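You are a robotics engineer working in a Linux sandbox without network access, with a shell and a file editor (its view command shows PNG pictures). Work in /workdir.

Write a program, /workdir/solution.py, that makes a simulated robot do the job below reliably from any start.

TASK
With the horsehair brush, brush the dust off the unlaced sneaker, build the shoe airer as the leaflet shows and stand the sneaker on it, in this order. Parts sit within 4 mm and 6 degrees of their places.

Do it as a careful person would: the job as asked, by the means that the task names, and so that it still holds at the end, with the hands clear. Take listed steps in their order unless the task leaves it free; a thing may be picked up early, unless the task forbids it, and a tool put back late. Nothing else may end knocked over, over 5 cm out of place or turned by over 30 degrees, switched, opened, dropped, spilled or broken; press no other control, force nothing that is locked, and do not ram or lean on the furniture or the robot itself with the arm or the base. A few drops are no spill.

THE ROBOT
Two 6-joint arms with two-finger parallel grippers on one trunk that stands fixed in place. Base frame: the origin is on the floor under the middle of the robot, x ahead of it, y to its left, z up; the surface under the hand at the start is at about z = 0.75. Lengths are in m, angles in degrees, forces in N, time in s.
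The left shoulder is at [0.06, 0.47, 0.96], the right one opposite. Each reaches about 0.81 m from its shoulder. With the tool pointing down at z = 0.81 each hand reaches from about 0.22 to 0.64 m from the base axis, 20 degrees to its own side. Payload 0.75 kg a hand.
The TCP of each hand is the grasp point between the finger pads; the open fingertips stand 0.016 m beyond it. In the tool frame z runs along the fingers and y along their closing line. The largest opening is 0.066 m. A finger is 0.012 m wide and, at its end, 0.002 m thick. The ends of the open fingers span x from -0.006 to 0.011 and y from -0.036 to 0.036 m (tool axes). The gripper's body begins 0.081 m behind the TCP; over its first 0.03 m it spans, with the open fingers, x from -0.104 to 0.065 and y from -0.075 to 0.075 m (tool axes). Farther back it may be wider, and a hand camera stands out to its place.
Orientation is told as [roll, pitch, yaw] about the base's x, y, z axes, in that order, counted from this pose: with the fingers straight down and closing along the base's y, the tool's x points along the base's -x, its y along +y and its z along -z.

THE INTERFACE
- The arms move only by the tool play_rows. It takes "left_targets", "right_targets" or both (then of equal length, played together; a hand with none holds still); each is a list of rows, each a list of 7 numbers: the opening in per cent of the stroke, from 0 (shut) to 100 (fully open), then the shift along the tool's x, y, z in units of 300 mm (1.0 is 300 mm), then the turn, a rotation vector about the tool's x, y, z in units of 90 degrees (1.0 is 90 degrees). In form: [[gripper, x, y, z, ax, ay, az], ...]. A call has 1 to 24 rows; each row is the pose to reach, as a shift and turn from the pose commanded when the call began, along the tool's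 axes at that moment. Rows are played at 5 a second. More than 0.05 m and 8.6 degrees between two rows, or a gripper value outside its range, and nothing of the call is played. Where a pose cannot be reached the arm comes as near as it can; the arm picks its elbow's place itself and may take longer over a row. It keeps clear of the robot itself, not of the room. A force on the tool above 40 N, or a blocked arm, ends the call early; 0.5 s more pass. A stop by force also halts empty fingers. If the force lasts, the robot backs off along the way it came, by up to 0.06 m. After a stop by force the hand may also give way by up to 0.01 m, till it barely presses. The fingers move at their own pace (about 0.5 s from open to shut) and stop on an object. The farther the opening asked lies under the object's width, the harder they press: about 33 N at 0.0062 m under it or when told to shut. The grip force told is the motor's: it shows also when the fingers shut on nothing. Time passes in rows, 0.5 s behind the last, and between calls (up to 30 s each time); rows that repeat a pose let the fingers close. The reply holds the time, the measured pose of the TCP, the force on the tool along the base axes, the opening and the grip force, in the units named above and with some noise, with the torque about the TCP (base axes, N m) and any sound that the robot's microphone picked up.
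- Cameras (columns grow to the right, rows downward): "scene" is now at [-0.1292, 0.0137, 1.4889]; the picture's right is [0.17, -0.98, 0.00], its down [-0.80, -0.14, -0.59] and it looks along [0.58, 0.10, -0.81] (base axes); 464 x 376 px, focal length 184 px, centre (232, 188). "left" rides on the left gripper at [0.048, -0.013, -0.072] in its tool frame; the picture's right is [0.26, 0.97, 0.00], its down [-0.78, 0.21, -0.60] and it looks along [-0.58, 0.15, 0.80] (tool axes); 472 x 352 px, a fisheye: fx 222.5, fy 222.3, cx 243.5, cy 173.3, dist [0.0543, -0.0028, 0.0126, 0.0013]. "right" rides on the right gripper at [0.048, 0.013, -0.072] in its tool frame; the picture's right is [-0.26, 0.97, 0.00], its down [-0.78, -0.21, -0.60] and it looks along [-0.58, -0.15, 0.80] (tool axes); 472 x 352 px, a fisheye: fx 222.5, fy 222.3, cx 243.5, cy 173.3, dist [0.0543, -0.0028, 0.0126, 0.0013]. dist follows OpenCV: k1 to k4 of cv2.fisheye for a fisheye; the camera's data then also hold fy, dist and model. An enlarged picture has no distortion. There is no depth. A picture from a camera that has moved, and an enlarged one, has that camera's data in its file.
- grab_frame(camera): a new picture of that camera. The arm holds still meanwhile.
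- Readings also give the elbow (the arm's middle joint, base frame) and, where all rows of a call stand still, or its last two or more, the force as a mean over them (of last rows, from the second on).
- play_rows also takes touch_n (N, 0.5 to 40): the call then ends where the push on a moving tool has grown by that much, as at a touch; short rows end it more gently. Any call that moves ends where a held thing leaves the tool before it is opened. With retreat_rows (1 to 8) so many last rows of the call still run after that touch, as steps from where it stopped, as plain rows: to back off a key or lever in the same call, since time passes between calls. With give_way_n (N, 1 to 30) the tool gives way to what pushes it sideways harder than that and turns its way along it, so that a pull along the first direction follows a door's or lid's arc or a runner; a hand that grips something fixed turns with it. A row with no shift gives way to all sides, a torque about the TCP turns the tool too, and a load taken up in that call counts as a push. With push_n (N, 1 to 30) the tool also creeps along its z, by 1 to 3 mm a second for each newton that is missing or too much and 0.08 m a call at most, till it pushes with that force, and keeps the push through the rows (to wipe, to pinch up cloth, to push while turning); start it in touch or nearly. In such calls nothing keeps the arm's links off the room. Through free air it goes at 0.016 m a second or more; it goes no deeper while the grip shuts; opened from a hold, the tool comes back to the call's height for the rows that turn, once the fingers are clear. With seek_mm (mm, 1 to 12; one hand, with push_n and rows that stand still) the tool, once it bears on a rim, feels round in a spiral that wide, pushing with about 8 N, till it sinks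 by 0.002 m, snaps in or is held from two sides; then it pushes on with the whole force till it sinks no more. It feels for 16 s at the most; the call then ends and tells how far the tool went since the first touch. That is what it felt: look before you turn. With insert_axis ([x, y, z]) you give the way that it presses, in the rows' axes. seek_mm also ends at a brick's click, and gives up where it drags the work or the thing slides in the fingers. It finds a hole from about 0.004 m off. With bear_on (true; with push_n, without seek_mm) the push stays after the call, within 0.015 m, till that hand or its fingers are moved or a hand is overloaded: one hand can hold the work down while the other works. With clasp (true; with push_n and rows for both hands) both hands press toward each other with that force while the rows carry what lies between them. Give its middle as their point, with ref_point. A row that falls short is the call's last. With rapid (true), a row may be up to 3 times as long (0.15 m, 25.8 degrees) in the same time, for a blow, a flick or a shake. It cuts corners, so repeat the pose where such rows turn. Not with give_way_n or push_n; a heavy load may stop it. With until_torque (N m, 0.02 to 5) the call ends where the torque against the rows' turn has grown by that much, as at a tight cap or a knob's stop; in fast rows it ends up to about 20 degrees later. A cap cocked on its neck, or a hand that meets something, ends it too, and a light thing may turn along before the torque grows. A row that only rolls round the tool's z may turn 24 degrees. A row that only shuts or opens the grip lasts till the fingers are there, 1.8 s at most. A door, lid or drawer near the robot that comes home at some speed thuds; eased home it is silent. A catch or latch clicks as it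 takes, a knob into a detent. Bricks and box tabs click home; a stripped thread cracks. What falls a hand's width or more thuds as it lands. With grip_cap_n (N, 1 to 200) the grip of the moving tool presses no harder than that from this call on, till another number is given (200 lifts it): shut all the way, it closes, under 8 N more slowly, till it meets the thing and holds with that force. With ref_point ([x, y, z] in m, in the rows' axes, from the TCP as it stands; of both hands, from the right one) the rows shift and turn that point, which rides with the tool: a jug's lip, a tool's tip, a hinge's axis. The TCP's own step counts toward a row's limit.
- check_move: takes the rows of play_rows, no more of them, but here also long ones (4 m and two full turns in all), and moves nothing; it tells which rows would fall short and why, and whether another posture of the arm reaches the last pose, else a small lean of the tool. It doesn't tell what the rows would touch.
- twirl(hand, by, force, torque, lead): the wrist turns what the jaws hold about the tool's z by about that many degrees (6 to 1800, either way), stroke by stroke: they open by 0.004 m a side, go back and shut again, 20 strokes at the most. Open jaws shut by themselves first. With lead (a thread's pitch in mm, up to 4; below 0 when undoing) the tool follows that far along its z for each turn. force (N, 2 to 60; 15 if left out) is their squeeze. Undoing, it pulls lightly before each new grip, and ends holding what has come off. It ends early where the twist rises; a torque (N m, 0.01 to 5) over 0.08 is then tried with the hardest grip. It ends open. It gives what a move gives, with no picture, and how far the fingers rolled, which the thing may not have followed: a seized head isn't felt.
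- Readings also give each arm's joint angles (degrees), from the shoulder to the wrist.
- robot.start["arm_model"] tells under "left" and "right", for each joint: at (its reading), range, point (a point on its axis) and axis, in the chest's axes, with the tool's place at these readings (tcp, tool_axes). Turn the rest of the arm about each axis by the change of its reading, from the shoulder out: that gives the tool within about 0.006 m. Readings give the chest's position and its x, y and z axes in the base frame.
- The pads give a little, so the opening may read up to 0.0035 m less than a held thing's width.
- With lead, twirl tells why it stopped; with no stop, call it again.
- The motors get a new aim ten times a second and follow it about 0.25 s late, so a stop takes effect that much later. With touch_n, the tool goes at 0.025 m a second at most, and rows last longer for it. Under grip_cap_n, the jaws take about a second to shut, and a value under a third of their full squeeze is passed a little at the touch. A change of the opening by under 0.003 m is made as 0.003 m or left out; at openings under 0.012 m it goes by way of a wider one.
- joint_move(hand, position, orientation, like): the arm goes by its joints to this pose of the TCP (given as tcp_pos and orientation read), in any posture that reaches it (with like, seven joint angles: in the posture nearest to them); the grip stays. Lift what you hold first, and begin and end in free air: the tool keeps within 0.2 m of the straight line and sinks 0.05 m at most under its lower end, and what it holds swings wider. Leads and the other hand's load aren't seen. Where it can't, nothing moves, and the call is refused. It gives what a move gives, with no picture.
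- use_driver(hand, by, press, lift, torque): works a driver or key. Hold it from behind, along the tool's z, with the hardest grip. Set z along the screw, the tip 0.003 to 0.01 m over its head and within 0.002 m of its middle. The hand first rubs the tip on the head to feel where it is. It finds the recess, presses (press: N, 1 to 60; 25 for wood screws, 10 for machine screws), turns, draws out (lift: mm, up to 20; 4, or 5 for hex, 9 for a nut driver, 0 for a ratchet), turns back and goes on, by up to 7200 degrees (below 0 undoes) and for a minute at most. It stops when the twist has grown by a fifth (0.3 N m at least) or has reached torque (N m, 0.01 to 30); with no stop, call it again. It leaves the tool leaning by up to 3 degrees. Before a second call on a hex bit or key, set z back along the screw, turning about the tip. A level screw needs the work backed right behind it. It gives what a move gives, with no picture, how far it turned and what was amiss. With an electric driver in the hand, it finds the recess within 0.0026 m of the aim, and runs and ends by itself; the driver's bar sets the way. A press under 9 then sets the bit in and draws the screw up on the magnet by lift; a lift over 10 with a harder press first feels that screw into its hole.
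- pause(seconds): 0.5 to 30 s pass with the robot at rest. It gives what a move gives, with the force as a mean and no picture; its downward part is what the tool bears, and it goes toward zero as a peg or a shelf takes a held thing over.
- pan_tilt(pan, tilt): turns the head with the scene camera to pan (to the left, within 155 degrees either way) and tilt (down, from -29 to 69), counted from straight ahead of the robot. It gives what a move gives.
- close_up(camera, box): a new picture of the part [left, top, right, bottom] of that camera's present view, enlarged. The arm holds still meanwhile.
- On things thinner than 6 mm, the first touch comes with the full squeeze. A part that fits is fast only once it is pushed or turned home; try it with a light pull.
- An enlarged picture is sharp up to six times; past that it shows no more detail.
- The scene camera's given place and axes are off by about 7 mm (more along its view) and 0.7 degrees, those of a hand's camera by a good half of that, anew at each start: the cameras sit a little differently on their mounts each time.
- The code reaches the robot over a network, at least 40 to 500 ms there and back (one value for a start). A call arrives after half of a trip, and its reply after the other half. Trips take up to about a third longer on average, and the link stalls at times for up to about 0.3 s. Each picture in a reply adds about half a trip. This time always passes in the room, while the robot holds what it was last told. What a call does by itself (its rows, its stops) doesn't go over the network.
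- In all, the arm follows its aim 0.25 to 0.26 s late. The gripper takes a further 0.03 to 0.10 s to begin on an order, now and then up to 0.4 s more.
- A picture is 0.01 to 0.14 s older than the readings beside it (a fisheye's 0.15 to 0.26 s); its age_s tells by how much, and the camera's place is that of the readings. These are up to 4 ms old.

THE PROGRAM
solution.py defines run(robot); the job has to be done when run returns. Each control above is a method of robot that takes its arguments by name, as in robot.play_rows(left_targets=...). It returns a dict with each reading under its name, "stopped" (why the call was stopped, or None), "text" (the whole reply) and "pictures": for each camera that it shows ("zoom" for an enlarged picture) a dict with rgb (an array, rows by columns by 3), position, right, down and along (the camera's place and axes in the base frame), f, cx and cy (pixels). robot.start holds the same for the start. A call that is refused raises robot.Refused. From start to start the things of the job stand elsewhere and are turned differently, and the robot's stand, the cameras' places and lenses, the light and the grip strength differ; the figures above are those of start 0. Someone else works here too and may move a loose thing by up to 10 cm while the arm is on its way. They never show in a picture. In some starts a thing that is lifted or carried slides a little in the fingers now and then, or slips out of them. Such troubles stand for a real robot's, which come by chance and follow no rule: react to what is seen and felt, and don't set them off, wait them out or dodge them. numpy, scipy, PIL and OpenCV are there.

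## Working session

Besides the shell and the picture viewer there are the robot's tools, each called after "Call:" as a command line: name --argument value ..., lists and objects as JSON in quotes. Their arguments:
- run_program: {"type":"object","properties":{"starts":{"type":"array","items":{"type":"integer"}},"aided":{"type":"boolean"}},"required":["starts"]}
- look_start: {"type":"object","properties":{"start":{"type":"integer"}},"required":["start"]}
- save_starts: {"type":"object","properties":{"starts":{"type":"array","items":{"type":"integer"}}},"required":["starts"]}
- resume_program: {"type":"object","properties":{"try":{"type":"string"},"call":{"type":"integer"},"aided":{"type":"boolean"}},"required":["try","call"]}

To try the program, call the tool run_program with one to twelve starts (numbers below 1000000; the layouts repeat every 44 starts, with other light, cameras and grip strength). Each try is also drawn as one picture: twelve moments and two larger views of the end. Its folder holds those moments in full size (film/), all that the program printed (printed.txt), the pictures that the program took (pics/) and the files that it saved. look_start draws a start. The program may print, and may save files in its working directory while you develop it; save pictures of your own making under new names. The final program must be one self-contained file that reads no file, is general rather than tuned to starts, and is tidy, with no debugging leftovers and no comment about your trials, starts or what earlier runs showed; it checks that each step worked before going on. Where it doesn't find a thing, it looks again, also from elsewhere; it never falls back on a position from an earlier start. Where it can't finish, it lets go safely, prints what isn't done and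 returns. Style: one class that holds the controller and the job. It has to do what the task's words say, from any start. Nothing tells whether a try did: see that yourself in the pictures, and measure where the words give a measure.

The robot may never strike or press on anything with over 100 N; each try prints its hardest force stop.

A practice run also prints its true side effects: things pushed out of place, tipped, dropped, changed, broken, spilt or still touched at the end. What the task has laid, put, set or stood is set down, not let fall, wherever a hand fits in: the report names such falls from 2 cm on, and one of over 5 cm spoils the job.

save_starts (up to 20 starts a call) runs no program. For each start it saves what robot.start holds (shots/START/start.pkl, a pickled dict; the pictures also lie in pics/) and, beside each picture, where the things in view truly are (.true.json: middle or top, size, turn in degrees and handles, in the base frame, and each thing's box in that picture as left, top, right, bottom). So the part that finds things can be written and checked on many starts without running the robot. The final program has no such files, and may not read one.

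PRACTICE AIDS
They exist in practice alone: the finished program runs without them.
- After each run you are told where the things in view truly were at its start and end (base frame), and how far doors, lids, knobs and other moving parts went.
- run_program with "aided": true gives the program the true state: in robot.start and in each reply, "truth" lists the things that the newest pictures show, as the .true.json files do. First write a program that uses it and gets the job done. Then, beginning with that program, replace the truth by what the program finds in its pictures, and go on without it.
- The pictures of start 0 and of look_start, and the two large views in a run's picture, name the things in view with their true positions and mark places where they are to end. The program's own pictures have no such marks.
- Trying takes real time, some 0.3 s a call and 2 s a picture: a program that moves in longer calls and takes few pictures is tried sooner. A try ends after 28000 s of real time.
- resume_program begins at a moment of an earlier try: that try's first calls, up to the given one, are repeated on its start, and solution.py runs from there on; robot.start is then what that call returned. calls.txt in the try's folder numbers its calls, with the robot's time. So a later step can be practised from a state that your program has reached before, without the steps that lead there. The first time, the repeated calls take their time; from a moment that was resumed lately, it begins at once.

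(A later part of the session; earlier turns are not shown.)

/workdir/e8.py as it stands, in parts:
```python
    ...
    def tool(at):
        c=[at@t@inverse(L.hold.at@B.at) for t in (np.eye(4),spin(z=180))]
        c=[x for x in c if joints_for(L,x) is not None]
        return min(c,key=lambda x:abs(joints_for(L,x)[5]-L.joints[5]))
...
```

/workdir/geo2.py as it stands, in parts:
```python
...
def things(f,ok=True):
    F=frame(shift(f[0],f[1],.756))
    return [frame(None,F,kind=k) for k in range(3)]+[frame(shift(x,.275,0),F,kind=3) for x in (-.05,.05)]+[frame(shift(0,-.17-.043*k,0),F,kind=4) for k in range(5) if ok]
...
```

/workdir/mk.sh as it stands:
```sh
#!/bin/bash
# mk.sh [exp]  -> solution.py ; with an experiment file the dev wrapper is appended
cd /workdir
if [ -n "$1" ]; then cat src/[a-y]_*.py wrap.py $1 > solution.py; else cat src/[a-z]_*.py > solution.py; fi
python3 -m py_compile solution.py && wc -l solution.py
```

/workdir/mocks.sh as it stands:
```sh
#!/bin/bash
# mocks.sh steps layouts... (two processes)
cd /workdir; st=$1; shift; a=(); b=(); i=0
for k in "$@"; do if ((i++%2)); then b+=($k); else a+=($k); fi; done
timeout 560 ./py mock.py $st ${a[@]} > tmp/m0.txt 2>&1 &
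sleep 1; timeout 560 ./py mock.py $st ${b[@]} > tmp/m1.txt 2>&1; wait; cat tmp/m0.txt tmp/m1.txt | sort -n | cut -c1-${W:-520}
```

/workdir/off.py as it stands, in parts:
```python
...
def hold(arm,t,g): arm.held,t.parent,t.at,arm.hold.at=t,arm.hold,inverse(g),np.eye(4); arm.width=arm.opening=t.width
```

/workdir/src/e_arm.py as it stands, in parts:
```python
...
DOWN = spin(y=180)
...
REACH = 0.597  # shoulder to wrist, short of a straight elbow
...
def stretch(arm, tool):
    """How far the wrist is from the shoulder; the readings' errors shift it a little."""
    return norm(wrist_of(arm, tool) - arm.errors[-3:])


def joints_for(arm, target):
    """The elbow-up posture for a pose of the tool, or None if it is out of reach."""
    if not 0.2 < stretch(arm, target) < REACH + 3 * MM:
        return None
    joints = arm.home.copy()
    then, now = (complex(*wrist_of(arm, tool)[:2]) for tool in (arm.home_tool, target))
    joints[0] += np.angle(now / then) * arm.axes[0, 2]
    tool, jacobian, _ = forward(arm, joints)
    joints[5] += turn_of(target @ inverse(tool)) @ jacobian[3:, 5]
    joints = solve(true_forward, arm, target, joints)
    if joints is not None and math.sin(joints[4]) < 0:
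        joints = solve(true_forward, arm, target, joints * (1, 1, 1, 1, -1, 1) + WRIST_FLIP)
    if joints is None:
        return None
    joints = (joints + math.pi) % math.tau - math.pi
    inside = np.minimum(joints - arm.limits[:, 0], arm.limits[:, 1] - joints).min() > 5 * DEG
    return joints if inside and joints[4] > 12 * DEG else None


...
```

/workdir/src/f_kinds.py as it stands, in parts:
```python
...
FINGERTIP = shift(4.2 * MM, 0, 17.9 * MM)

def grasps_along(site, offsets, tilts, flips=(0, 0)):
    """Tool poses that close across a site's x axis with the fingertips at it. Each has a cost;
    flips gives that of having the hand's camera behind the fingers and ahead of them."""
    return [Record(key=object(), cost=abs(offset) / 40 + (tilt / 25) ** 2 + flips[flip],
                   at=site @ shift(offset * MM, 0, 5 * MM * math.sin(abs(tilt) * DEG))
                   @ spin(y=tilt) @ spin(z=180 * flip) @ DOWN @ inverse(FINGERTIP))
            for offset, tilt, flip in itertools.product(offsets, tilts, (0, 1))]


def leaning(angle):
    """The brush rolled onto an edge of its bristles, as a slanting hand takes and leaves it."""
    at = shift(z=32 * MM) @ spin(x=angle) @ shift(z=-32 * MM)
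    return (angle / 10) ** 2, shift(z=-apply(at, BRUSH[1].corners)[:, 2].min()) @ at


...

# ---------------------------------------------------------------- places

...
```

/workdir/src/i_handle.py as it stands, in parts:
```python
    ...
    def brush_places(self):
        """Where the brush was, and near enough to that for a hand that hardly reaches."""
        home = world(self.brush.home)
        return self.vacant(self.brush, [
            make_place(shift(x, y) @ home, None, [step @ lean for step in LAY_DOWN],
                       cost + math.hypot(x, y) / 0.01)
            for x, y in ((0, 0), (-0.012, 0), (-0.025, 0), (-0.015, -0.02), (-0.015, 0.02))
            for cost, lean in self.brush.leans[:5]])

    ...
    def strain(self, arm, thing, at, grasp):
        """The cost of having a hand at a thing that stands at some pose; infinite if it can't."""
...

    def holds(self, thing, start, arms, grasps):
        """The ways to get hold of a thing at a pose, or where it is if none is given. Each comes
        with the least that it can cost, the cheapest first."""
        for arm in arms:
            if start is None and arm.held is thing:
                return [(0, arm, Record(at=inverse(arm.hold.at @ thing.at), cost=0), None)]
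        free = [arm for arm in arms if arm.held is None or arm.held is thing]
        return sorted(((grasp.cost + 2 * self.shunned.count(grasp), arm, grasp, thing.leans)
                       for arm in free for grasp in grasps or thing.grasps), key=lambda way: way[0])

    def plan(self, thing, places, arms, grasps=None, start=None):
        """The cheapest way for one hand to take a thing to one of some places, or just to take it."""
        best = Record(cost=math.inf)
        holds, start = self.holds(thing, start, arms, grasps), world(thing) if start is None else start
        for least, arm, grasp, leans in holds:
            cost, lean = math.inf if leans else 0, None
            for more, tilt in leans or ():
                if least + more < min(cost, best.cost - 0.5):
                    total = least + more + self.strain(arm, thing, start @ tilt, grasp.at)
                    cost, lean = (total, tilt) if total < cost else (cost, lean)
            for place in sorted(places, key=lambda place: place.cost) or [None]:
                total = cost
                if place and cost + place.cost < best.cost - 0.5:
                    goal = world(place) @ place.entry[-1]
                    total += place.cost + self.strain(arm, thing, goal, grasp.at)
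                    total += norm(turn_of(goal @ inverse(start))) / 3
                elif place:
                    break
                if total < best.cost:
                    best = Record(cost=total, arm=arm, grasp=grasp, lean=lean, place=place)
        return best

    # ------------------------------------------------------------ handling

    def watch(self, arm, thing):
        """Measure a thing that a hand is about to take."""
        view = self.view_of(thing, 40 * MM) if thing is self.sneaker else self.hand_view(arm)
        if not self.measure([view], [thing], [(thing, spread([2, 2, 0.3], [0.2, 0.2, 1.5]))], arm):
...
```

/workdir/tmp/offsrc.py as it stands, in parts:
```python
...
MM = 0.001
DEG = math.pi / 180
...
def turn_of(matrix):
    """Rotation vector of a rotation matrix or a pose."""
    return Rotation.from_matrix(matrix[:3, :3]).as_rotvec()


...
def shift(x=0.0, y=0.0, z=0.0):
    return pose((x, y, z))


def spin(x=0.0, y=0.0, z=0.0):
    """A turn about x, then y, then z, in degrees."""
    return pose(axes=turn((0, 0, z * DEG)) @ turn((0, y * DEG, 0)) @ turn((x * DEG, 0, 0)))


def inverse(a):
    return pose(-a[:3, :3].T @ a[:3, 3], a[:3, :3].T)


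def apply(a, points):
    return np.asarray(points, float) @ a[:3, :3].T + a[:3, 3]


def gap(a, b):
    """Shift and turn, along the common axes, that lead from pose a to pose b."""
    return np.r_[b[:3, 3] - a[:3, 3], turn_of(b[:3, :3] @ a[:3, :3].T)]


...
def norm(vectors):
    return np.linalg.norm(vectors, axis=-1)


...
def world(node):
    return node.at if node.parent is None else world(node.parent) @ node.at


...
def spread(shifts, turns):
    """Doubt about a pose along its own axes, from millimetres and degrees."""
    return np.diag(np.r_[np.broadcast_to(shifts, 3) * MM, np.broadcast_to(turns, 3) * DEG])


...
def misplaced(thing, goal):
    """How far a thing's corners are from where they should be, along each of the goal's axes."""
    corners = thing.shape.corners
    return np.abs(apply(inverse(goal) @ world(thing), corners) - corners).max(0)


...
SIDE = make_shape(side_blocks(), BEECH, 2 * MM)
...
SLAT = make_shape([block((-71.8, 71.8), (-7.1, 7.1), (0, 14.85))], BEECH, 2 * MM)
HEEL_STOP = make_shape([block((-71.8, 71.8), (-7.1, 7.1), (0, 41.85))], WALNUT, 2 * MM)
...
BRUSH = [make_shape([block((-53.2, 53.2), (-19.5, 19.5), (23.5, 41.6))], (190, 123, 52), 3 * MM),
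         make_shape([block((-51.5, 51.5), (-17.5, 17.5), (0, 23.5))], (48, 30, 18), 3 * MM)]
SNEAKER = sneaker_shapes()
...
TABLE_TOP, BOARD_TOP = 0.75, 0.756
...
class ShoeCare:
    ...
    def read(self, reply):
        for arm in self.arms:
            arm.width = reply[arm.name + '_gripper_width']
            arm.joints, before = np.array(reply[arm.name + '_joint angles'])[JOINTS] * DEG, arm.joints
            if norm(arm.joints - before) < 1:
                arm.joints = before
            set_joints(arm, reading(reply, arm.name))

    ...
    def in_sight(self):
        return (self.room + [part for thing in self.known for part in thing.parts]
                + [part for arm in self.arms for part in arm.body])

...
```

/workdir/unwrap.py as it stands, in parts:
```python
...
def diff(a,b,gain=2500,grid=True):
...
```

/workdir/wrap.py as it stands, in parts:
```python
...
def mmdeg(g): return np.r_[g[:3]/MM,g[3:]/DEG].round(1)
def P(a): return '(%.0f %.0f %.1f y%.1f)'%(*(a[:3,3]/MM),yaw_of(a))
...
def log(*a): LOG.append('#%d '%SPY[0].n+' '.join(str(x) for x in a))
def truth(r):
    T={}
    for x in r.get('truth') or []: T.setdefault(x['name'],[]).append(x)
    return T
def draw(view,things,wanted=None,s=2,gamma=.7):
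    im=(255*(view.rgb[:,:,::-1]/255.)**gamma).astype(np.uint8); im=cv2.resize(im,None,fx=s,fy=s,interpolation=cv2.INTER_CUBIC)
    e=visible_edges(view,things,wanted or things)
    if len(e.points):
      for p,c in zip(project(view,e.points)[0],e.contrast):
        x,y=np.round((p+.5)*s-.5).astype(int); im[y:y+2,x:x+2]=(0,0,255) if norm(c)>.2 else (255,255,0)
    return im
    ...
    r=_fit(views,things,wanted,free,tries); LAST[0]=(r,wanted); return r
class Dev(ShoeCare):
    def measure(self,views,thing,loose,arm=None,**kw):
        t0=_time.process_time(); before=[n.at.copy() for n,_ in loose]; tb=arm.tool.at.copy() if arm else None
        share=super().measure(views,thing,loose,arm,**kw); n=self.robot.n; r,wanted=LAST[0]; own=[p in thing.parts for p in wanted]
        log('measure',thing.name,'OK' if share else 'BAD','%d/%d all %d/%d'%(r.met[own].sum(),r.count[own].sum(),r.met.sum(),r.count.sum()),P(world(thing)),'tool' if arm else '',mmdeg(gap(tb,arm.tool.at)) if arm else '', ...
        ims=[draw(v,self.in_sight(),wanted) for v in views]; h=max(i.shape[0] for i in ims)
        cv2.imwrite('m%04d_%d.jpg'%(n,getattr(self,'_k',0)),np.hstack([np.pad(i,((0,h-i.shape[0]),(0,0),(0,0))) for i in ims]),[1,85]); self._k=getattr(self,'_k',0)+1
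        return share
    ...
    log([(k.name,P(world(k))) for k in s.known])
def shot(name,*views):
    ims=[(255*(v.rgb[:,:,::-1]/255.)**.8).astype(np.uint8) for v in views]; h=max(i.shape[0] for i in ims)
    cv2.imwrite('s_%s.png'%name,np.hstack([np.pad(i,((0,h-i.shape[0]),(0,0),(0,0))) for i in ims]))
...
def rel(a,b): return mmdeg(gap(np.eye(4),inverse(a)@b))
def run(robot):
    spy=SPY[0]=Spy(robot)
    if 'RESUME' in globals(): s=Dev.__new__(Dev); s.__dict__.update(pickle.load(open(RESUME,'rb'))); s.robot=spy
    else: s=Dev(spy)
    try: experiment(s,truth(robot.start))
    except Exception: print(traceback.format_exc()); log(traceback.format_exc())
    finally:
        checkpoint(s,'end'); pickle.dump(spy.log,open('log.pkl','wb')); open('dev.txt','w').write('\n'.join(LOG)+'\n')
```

View /workdir/tmp/a.png

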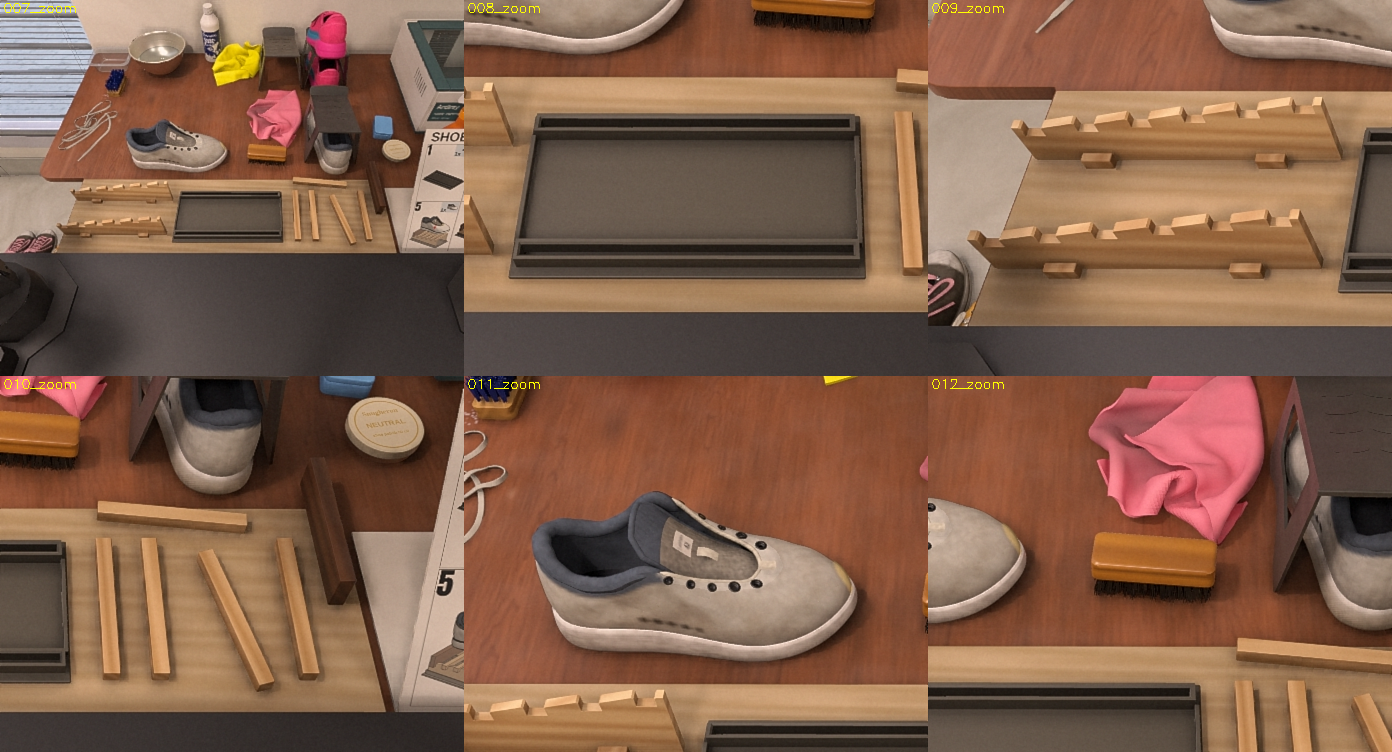

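```bash
cd /workdir && python3 - <<'E'
import re
p='src/f_kinds.py'; s=open(p).read()
a=s.index('def grasps_along'); b=s.index('# ---------------------------------------------------------------- places')
s=s[:a]+'''def leaning(shape, height, angles):
    """A thing rolled onto an edge, as a slanting hand takes or leaves it; each pose with a cost."""
    poses = [shift(z=height * MM) @ spin(x=angle) @ shift(z=-height * MM) for angle in angles]
    return [((angle / 10) ** 2, shift(z=-apply(at, shape.corners)[:, 2].min()) @ at)
            for angle, at in zip(angles, poses)]


def grasps_along(site, offsets, tilts, leans, flips=(0, 0)):
    """Tool poses that close across a site's x axis with the fingertips at it. Each has a cost;
    flips gives that of having the hand's camera behind the fingers and ahead of them."""
    return [Record(key=object(), leans=leans, cost=abs(offset) / 40 + (tilt / 25) ** 2 + flips[flip],
                   at=site @ shift(offset * MM, 0, 5 * MM * math.sin(abs(tilt) * DEG))
                   @ spin(y=tilt) @ spin(z=180 * flip) @ DOWN @ inverse(FINGERTIP))
            for offset, tilt, flip in itertools.product(offsets, tilts, (0, 1))]


# A search goes by grain and yaws; sharpness is the share of the edges that a good fit meets. The
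# fingers are open by gape round a thing and by width on it, and reach down its sides by depth.
# play: how it may shift in them. slack: how far from its place it may end.
FIXTURE_KIND = dict(sharpness=0.9, grain=4 * MM, yaws=range(-45, 46, 5))
PART_KIND = dict(play=spread([2, 0.3, 1.5], [0.5, 2, 0.4]), slack=4 * MM)
SIDE_KIND = dict(PART_KIND, sharpness=0.85, grain=3 * MM, yaws=range(0, 360, 4),
                 gape=26 * MM, width=8 * MM, depth=35 * MM,
                 grasps=grasps_along(shift(z=34 * MM) @ spin(z=90), (-15, 0), range(-30, 31, 10),
                                     leaning(SIDE, 0, [0])))
SLAT_KIND = dict(PART_KIND, sharpness=0.92, grain=2 * MM, yaws=range(0, 180, 4),
                 gape=27 * MM, width=15 * MM, depth=12 * MM,
                 grasps=grasps_along(shift(z=3.5 * MM), range(-26, 27, 13), range(-40, 41, 10),
                                     leaning(SLAT, 9, (0, -10, 10))))
HEEL_STOP_KIND = dict(SLAT_KIND, sharpness=0.85, gape=38 * MM, depth=22 * MM,
                      grasps=grasps_along(shift(z=20 * MM), range(-26, 27, 13), range(-40, 41, 10),
                                          leaning(HEEL_STOP, 28, (0, -15, 15, -24, 24, -30, 30))))
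BRUSH_LEANS = leaning(BRUSH[1], 32, (0, -8, 8, -16, 16, -22, 22))
BRUSH_KIND = dict(PART_KIND, sharpness=0.8, grain=3 * MM, yaws=range(0, 180, 8), slack=8 * MM,
                  gape=58 * MM, width=39 * MM, depth=21 * MM,
                  grasps=grasps_along(shift(z=21 * MM), range(-24, 25, 12), range(-50, 51, 10),
                                      BRUSH_LEANS))
BRUSHING_GRASPS = [grasp for grasp in BRUSH_KIND['grasps'] if grasp.cost < 2]
# The sneaker is pinched by the wall beside the ankle, on its right (-1) or its left side (1).
PINCHES = {side: grasps_along(shift(-66 * MM, side * 37.5 * MM, 62 * MM) @ spin(z=4 * side), [0],
                              (-20, -10), leaning(SNEAKER[0], 76, np.arange(0, 21, 5) * -side),
                              (1 - side, 1 + side)) for side in (-1, 1)}
SNEAKER_KIND = dict(PART_KIND, sharpness=0.68, grain=4 * MM, yaws=range(0, 360, 8), slack=9 * MM,
                    gape=34 * MM, width=7 * MM, depth=30 * MM, grasps=PINCHES[-1] + PINCHES[1],
                    play=spread([1.5, 1.2, 1.5], [3, 3, 2]))


'''+s[b:]
open(p,'w').write(s)
p='src/i_handle.py'; s=open(p).read()
s=s.replace("for cost, lean in self.brush.leans[:5]])","for cost, lean in BRUSH_LEANS[:5]])")
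a=s.index('    def holds('); b=s.index('    # ------------------------------------------------------------ handling')
s=s[:a]+'''    def holds(self, thing, start, arms, grasps):
        """The ways to get hold of a thing at a pose, or where it is if none is given. Each comes
        with the least that it can cost, the cheapest first."""
        for arm in arms:
            if start is None and arm.held is thing:
                return [(0, arm, Record(at=inverse(arm.hold.at @ thing.at), leans=[]))]
        free = [arm for arm in arms if arm.held is None or arm.held is thing]
        return sorted(((grasp.cost + 2 * self.shunned.count(grasp), arm, grasp)
                       for arm in free for grasp in grasps or thing.grasps), key=lambda way: way[0])

    def plan(self, thing, places, arms, grasps=None, start=None):
        """The cheapest way for one hand to take a thing to one of some places, or just to take it."""
        best = Record(cost=math.inf)
        holds, start = self.holds(thing, start, arms, grasps), world(thing) if start is None else start
        goals = [(place, world(place) @ place.entry[-1])
                 for place in sorted(places, key=lambda place: place.cost) if place.cost < math.inf]
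        for least, arm, grasp in holds:
            near = [(place, goal) for place, goal in goals if within_reach(arm, goal @ grasp.at)]
            if places and not (near and least + near[0][0].cost < best.cost - 0.5):
                continue
            cost, lean = math.inf if grasp.leans else 0, None
            for more, tilt in grasp.leans:
                if least + more < min(cost, best.cost - 0.5):
                    total = least + more + self.strain(arm, thing, start @ tilt, grasp.at)
                    cost, lean = (total, tilt) if total < cost else (cost, lean)
            for place, goal in near or [(None, None)]:
                total = cost
                if place and cost + place.cost < best.cost - 0.5:
                    total += place.cost + self.strain(arm, thing, goal, grasp.at)
                    total += norm(turn_of(goal @ inverse(start))) / 3
                elif place:
                    break
                if total < best.cost:
                    best = Record(cost=total, arm=arm, grasp=grasp, lean=lean, place=place)
        return best

'''+s[b:]
open(p,'w').write(s)
p='src/e_arm.py'; s=open(p).read()
s=s.replace('''def joints_for(arm, target):
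    """The elbow-up posture for a pose of the tool, or None if it is out of reach."""
    if not 0.2 < stretch(arm, target) < REACH + 3 * MM:
''','''def within_reach(arm, tool):
    return 0.2 < stretch(arm, tool) < REACH + 3 * MM


def joints_for(arm, target):
    """The elbow-up posture for a pose of the tool, or None if it is out of reach."""
    if not within_reach(arm, target):
''')
open(p,'w').write(s)
E
time W=700 ./mocks.sh qras 3 12 17 19
```

```text
3 brush:R1 sneak:L3 >190,220 sneak:L3 >190,220 [222s] >175,-92 [23s] side:L1 >58,0 side:L1 >-58,0 heel :R16/lean-24 >0,110 slat:R7 >0,66 slat:R2 >0,22 slat:R2 >0,-22 slat:R2 >0,-66 slat:R3/lean-10 >0,-110 [268s] sneak:L5 >0,-34 [33s] cpu 67 pics 122
12 brush:L2 >0,-60 brush:R1 sneak:L4 >190,220 sneak:L3 >220,220 [279s] >0,-60 brush:L1 >190,-65 [56s] side:L1 >58,0 side:L1 >-58,0 heel :L16/lean-30 >0,110 slat:L6 >0,66 slat:L2 >0,22 slat:L2/lean-10 >0,-22 slat:L4/lean-10 >0,-66 slat:R4/lean-10 >0,-110 [279s] sneak:L5 >0,-34 [31s] cpu 123 pics 140
17 brush:L9/lean16 >0,-60 brush:R1 sneak:L12/lean-15 >190,220 sneak:L3 >190,220 [258s] >0,-60 brush:L8 >160,-102 [54s] side:L1 >58,0 side:L1 >-58,0 heel :R14/lean-24 >0,-66 heel :L1 >0,110 slat:R9 >0,-66 slat:L6 >0,66 slat:R4 >0,-66 slat:L1 >0,22 slat:R6/lean-10 >0,-22 slat:R3 >0,-66 slat:R3/lean-10 >0,-110 [364s] sneak:L5 >0,-34 [31s] cpu 282 pics 167
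19 brush:R8/lean-22 sneak:L3 >220,220 sneak:L3 >220,220 [245s] >175,-118 [21s] side:L1 >58,0 side:L1 >-58,0 heel :R14/lean-24 >0,-22 heel :L1 >0,110 slat:R9 >0,-22 slat:L6 >0,66 slat:R6 >0,22 slat:R3 >0,-22 slat:R2 >0,-66 slat:R2/lean-10 >0,-110 [331s] sneak:L6 >0,-34 [32s] cpu 153 pics 140
real	6m58.379s
user	10m29.590s
sys	0m0.815s
```

```bash
cd /workdir && python3 - <<'E'
s=open('wrap.py').read()
a=s.index('class Dev('); b=s.index('def shot(')
s=s[:a]+'''TN={'side':'notched airer side','slat':'airer slat','heel stop':'heel stop','brush':'horsehair brush','sneaker':'unlaced sneaker','foot':'airer foot','board':'airer parts board'}
class Dev(ShoeCare):
    tfoot=None
    def err(s,thing):
        """estimate minus truth, relative to the foot (mm), from the newest picture"""
        for n,kw,r in s.robot.log[:-3:-1] if hasattr(s.robot,'log') else []:
            T=truth(r)
            if 'airer foot' in T: s.tfoot=T['airer foot'][0]
            if T.get(TN[thing.name]) and s.tfoot:
                c=apply(world(thing),(thing.corners.min(0)+thing.corners.max(0))/2)-world(s.foot)[:3,3]+(0,0,BOARD_TOP)
                f=np.r_[s.tfoot['centre'][:2],0]; t=min(T[TN[thing.name]],key=lambda t:norm(np.array(t['centre'])-f-c)); tc=np.array(t['centre'])-f
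                return 'TRUE(%.0f %.0f %.0f y%.0f t%.0f) err(%.1f %.1f %.1f)'%(*tc/MM,t['yaw'],t['tilt'],*(c-tc)/MM)
        return ''
    def measure(self,views,things,loose,arm=None,*a,**kw):
        t0=_time.process_time(); before=[n.at.copy() for n,_ in loose]; tb=arm.tool.at.copy() if arm else None; thing=things[0]
        ok=super().measure(views,things,loose,arm,*a,**kw); n=self.robot.n; r,wanted=LAST[0]
        cnt=['%d/%d'%(r.met[own].sum(),r.count[own].sum()) for own in ([p in t.parts for p in wanted] for t in things)]
        log(' m',thing.name,'OK' if ok else 'BAD',*cnt,'s%.2f'%r.support,P(world(thing)),self.err(thing),'tool%s'%mmdeg(gap(tb,arm.tool.at)) if arm else '',*['%s%s'%(getattr(x,'name',''),mmdeg(gap(b,x.at))) for b,(x,_) in zip(before,loose)][:2],'%.1fs'%(_time.process_time()-t0))
        ims=[draw(v,self.in_sight(),wanted) for v in views]; h=max(i.shape[0] for i in ims)
        cv2.imwrite('m%04d_%d.jpg'%(n,getattr(self,'_k',0)),np.hstack([np.pad(i,((0,h-i.shape[0]),(0,0),(0,0))) for i in ims]),[1,85]); self._k=getattr(self,'_k',0)+1
        return ok
    def find(s,group,*a):
        log('FIND',group[0].name); super().find(group,*a); log('FOUND',*[P(world(t))+s.err(t) for t in group])
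    def pick(s,thing,way):
        log('PICK',thing.name,way.arm.name,'cost %.1f'%way.cost,'grasp',mmdeg(gap(DOWN,way.grasp.at)).round(),'lean %.0f'%(turn_of(way.lean)[0]/DEG),'t=%.0f'%s.clock()); super().pick(thing,way); log(' picked w=%.1f'%(way.arm.width/MM))
    def put(s,arm,place):
        log('PUT',arm.held.name,arm.name,P(inverse(world(s.foot))@world(place))); s._place=place; super().put(arm,place)
    def watch_load(s,arm,place=None):
        v=super().watch_load(arm,place)
        if place: log('  off place',rel(world(place),world(arm.held)),'F',s.force(arm))
        return v
    def release(s,arm,place):
        thing=arm.held; super().release(arm,place); log('RELEASED',thing.name,'off',rel(world(place),world(thing)),'misplaced',(misplaced(thing,world(place))/MM).round(1),s.err(thing),'t=%.0f'%s.clock())
    def last(s,key):
        return next((r[key] for n,kw,r in s.robot.log[::-1] if key in r),0)
    def clock(s): return s.last('clock')
    def force(s,arm): return np.round(s.last(arm.name+'_force')).astype(int)
    def clean(s,patch):
        s._h=[]; super().clean(patch); log('CLEAN',s.patches.index(patch),'gain %.3f'%patch.gain,(np.diff(s._h)*1000).round(),'t=%.0f'%s.clock())
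    def hue(s,patch):
        h=super().hue(patch); s._h.append(h); return h
    def recover(s):
        log('RECOVER')
        try: super().recover()
        except Exception as e: log('TROUBLE in recover',repr(e),where(e)); raise
    def insist(s,step):
        def logged():
            try: return step()
            except Exception as e:
                log('TROUBLE',repr(e),where(e),'t=%.0f'%s.clock()); s.troubles=getattr(s,'troubles',0)+1; checkpoint(s,'t%d'%s.troubles)
                if s.troubles>=globals().get('MAX_TROUBLES',99): raise KeyboardInterrupt
                raise
        checkpoint(s,step.__name__); return super().insist(logged)
def where(e): return '<'.join(f.name for f in traceback.extract_tb(e.__traceback__)[:0:-1])
def checkpoint(s,name):
    pickle.dump({k:v for k,v in s.__dict__.items() if k!='robot'},open('cp_%s.pkl'%name,'wb')); log('CHECKPOINT',name)
'''+s[b:]
s=s.replace("    except Exception: print(traceback.format_exc()); log(traceback.format_exc())","    except KeyboardInterrupt: print('too many troubles')\n    except Exception: print(traceback.format_exc()); log(traceback.format_exc())")
open('wrap.py','w').write(s)
E
mkdir -p old && mv e[0-9]*.py t[0-9].py an1.py base.py brs.py exp.py fing*.py geo*.py kin.py lag.py snk*.py v0.py old/ 
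cat > x1.py <<'E'
MAX_TROUBLES=4
def experiment(s,T):
    for step in (s.prepare,s.build_airer,s.stand_sneaker):
        t=s.insist(step)
        if t: print(t); return
E
./mk.sh x1.py
```

```text
1665 solution.py
```

Call:
run_program --starts '[47,56,63,44]' --aided true

```text
start 47: the program ran to its end; ended at 212 s after 118 calls; force stops 0; side effects: none; picture: runs/025_start47/film.png
truly, at the start (base frame, m): horsehair brush middle [0.49, -0.107, 0.771], turned -72.0 degrees; unlaced sneaker middle [0.524, 0.118, 0.814], turned -86.0 degrees; notched airer side middle [0.265, 0.26, 0.794], turned -90.0 degrees; notched airer side middle [0.365, 0.26, 0.794], turned -90.0 degrees; heel stop middle [0.315, -0.4, 0.777], turned -90.0 degrees; airer slat middle [0.315, -0.357, 0.763], turned -90.0 degrees; airer slat middle [0.304, -0.314, 0.763], turned -94.0 degrees; airer slat middle [0.315, -0.271, 0.763], turned -90.0 degrees; airer slat middle [0.315, -0.228, 0.763], turned -90.0 degrees; airer slat middle [0.315, -0.185, 0.763], turned -90.0 degrees; airer foot middle [0.315, -0.015, 0.765], turned -90.0 degrees; airer parts board middle [0.315, -0.015, 0.759], turned -90.0 degrees; small spray bottle trigger middle [0.475, -0.615, 0.93], turned to -0.0 degrees (shut 0.0, open 20.0); shoe stacker middle [0.591, -0.295, 0.824], turned -92.0 degrees; tin lid middle [0.53, -0.485, 0.767], turned -80.0 degrees; small spray bottle middle [0.505, -0.61, 0.862], turned 10.0 degrees
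truly, at the end (base frame, m): horsehair brush middle [0.49, -0.107, 0.771], turned -72.0 degrees; unlaced sneaker middle [0.524, 0.118, 0.814], turned -86.0 degrees; notched airer side middle [0.257, -0.016, 0.798], turned -90.0 degrees; notched airer side middle [0.374, -0.016, 0.798], turned -90.0 degrees; heel stop middle [0.315, -0.4, 0.777], turned -90.0 degrees; airer slat middle [0.315, -0.357, 0.763], turned -90.0 degrees; airer slat middle [0.304, -0.314, 0.763], turned -94.0 degrees; airer slat middle [0.315, -0.271, 0.763], turned -90.0 degrees; airer slat middle [0.315, -0.228, 0.763], turned -90.0 degrees; airer slat middle [0.315, -0.185, 0.763], turned -90.0 degrees; small spray bottle trigger middle [0.475, -0.615, 0.93], turned to -0.0 degrees (shut 0.0, open 20.0); leaflet middle [0.31, -0.64, 0.883], turned -90.0 degrees; small spray bottle middle [0.505, -0.61, 0.862], turned 10.0 degrees; tin lid middle [0.53, -0.485, 0.767], turned -80.0 degrees; polish tin middle [0.53, -0.485, 0.759], turned -80.0 degrees
truly, parts that move: small spray bottle trigger turns from 0 (shut) to 20 (open) degrees: -0 at the start, -0 to -0 on the way, -0 at the end
too many troubles

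start 56: the program ran to its end; ended at 247 s after 136 calls; force stops 0; side effects: none; picture: runs/025_start56/film.png
truly, at the start (base frame, m): horsehair brush middle [0.505, 0.12, 0.771], turned -106.0 degrees; unlaced sneaker middle [0.533, 0.345, 0.814], turned 97.0 degrees; notched airer side middle [0.265, 0.46, 0.794], turned -90.0 degrees; notched airer side middle [0.365, 0.46, 0.794], turned -90.0 degrees; heel stop middle [0.315, -0.2, 0.777], turned -90.0 degrees; airer slat middle [0.315, -0.157, 0.763], turned -90.0 degrees; airer slat middle [0.315, -0.114, 0.763], turned -90.0 degrees; airer slat middle [0.315, -0.071, 0.763], turned -90.0 degrees; airer slat middle [0.315, -0.028, 0.763], turned -90.0 degrees; airer slat middle [0.315, 0.015, 0.763], turned -90.0 degrees; shoe stacker middle [0.591, -0.095, 0.824], turned -92.0 degrees; airer foot middle [0.315, 0.185, 0.765], turned -90.0 degrees; airer parts board middle [0.315, 0.185, 0.759], turned -90.0 degrees; laced sneaker middle [0.582, -0.093, 0.805], turned 6.0 degrees; tin lid middle [0.53, -0.285, 0.767], turned -80.0 degrees; polish tin middle [0.53, -0.285, 0.759], turned -80.0 degrees
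truly, at the end (base frame, m): horsehair brush middle [0.505, 0.12, 0.771], turned -106.0 degrees; unlaced sneaker middle [0.533, 0.345, 0.814], turned 97.0 degrees; notched airer side middle [0.258, 0.185, 0.798], turned -90.0 degrees; notched airer side middle [0.373, 0.184, 0.798], turned -90.0 degrees; heel stop middle [0.315, -0.2, 0.777], turned -90.0 degrees; airer slat middle [0.315, -0.157, 0.763], turned -90.0 degrees; airer slat middle [0.315, -0.114, 0.763], turned -90.0 degrees; airer slat middle [0.315, -0.071, 0.763], turned -90.0 degrees; airer slat middle [0.315, -0.028, 0.763], turned -90.0 degrees; airer slat middle [0.315, 0.015, 0.763], turned -90.0 degrees; leaflet middle [0.31, -0.44, 0.883], turned -90.0 degrees; small spray bottle trigger middle [0.475, -0.415, 0.93], turned to -0.0 degrees (shut 0.0, open 20.0); tin lid middle [0.53, -0.285, 0.767], turned -80.0 degrees; polish tin middle [0.53, -0.285, 0.759], turned -80.0 degrees; small spray bottle middle [0.505, -0.41, 0.862], turned 10.0 degrees; shoe stacker middle [0.591, -0.095, 0.824], turned -92.0 degrees
truly, parts that move: small spray bottle trigger turns from 0 (shut) to 20 (open) degrees: -0 at the start, -0 to -0 on the way, -0 at the end; shoe dryer switch turns from -8 (shut) to 8 (open) degrees: -8 at the start, -8 to -8 on the way, -8 at the end
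too many troubles

start 63: the program ran to its end; ended at 244 s after 118 calls; force stops 0; side effects: none; picture: runs/025_start63/film.png
truly, at the start (base frame, m): horsehair brush middle [0.602, -0.083, 0.771], turned 86.0 degrees; unlaced sneaker middle [0.628, 0.183, 0.814], turned -85.0 degrees; notched airer side middle [0.365, 0.31, 0.794], turned -90.0 degrees; notched airer side middle [0.465, 0.31, 0.794], turned -90.0 degrees; heel stop middle [0.415, -0.35, 0.777], turned -90.0 degrees; airer slat middle [0.415, -0.307, 0.763], turned -90.0 degrees; airer slat middle [0.415, -0.264, 0.763], turned -90.0 degrees; airer slat middle [0.415, -0.221, 0.763], turned -90.0 degrees; airer slat middle [0.415, -0.178, 0.763], turned -90.0 degrees; airer slat middle [0.415, -0.135, 0.763], turned -90.0 degrees; airer foot middle [0.415, 0.035, 0.765], turned -90.0 degrees; airer parts board middle [0.415, 0.035, 0.759], turned -90.0 degrees; shoe stacker middle [0.691, -0.245, 0.824], turned -92.0 degrees; laced sneaker middle [0.682, -0.243, 0.805], turned 6.0 degrees; leaflet middle [0.41, -0.59, 0.883], turned -90.0 degrees; tin lid middle [0.63, -0.435, 0.767], turned -80.0 degrees
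truly, at the end (base frame, m): horsehair brush middle [0.602, -0.083, 0.771], turned 86.0 degrees; unlaced sneaker middle [0.628, 0.183, 0.814], turned -85.0 degrees; notched airer side middle [0.357, 0.034, 0.798], turned -90.0 degrees; notched airer side middle [0.474, 0.034, 0.798], turned -90.0 degrees; heel stop middle [0.415, -0.35, 0.777], turned -90.0 degrees; airer slat middle [0.415, -0.307, 0.763], turned -90.0 degrees; airer slat middle [0.415, -0.264, 0.763], turned -90.0 degrees; airer slat middle [0.415, -0.221, 0.763], turned -90.0 degrees; airer slat middle [0.415, -0.178, 0.763], turned -90.0 degrees; airer slat middle [0.415, -0.135, 0.763], turned -90.0 degrees; leaflet middle [0.41, -0.59, 0.883], turned -90.0 degrees; small spray bottle middle [0.605, -0.56, 0.862], turned 10.0 degrees
truly, parts that move: small spray bottle trigger turns from 0 (shut) to 20 (open) degrees: -0 at the start, -0 to -0 on the way, -0 at the end
too many troubles

start 44: the program ran to its end; ended at 251 s after 123 calls; force stops 0; side effects: none; picture: runs/025_start44/film.png
truly, at the start (base frame, m): horsehair brush middle [0.508, -0.012, 0.771], turned -96.0 degrees; unlaced sneaker middle [0.512, 0.236, 0.814], turned -89.0 degrees; notched airer side middle [0.265, 0.36, 0.794], turned -90.0 degrees; notched airer side middle [0.365, 0.36, 0.794], turned -90.0 degrees; heel stop middle [0.392, -0.296, 0.777], turned -89.0 degrees; airer slat middle [0.315, -0.257, 0.763], turned -90.0 degrees; airer slat middle [0.416, -0.153, 0.763], turned 174.0 degrees; airer slat middle [0.303, -0.199, 0.763], turned -75.0 degrees; airer slat middle [0.315, -0.128, 0.763], turned -90.0 degrees; airer slat middle [0.315, -0.085, 0.763],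 turned -90.0 degrees; airer foot middle [0.315, 0.085, 0.765], turned -90.0 degrees; airer parts board middle [0.315, 0.085, 0.759], turned -90.0 degrees; shoe stacker middle [0.591, -0.195, 0.824], turned -92.0 degrees; laced sneaker middle [0.582, -0.193, 0.805], turned 6.0 degrees; small spray bottle trigger middle [0.475, -0.515, 0.93], turned to -0.0 degrees (shut 0.0, open 20.0); tin lid middle [0.53, -0.385, 0.767], turned -80.0 degrees
truly, at the end (base frame, m): horsehair brush middle [0.508, -0.012, 0.771], turned -96.0 degrees; unlaced sneaker middle [0.512, 0.236, 0.814], turned -89.0 degrees; notched airer side middle [0.258, 0.084, 0.798], turned -90.0 degrees; notched airer side middle [0.373, 0.085, 0.798], turned -90.0 degrees; heel stop middle [0.392, -0.296, 0.777], turned -89.0 degrees; airer slat middle [0.315, -0.257, 0.763], turned -90.0 degrees; airer slat middle [0.416, -0.153, 0.763], turned 174.0 degrees; airer slat middle [0.303, -0.199, 0.763], turned -75.0 degrees; airer slat middle [0.315, -0.128, 0.763], turned -90.0 degrees; airer slat middle [0.315, -0.085, 0.763], turned -90.0 degrees; small spray bottle trigger middle [0.475, -0.515, 0.93], turned to -0.0 degrees (shut 0.0, open 20.0); leaflet middle [0.31, -0.54, 0.883], turned -90.0 degrees; small spray bottle middle [0.505, -0.51, 0.862], turned 10.0 degrees; shoe dryer switch middle [0.599, -0.685, 0.845], turned to -8.0 degrees (shut -8.0, open 8.0); tin lid middle [0.53, -0.385, 0.767], turned -80.0 degrees; polish tin middle [0.53, -0.385, 0.759], turned -80.0 degrees
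truly, parts that move: small spray bottle trigger turns from 0 (shut) to 20 (open) degrees: -0 at the start, -0 to -0 on the way, -0 at the end; shoe dryer switch turns from -8 (shut) to 8 (open) degrees: -8 at the start, -8 to -8 on the way, -8 at the end
too many troubles
```

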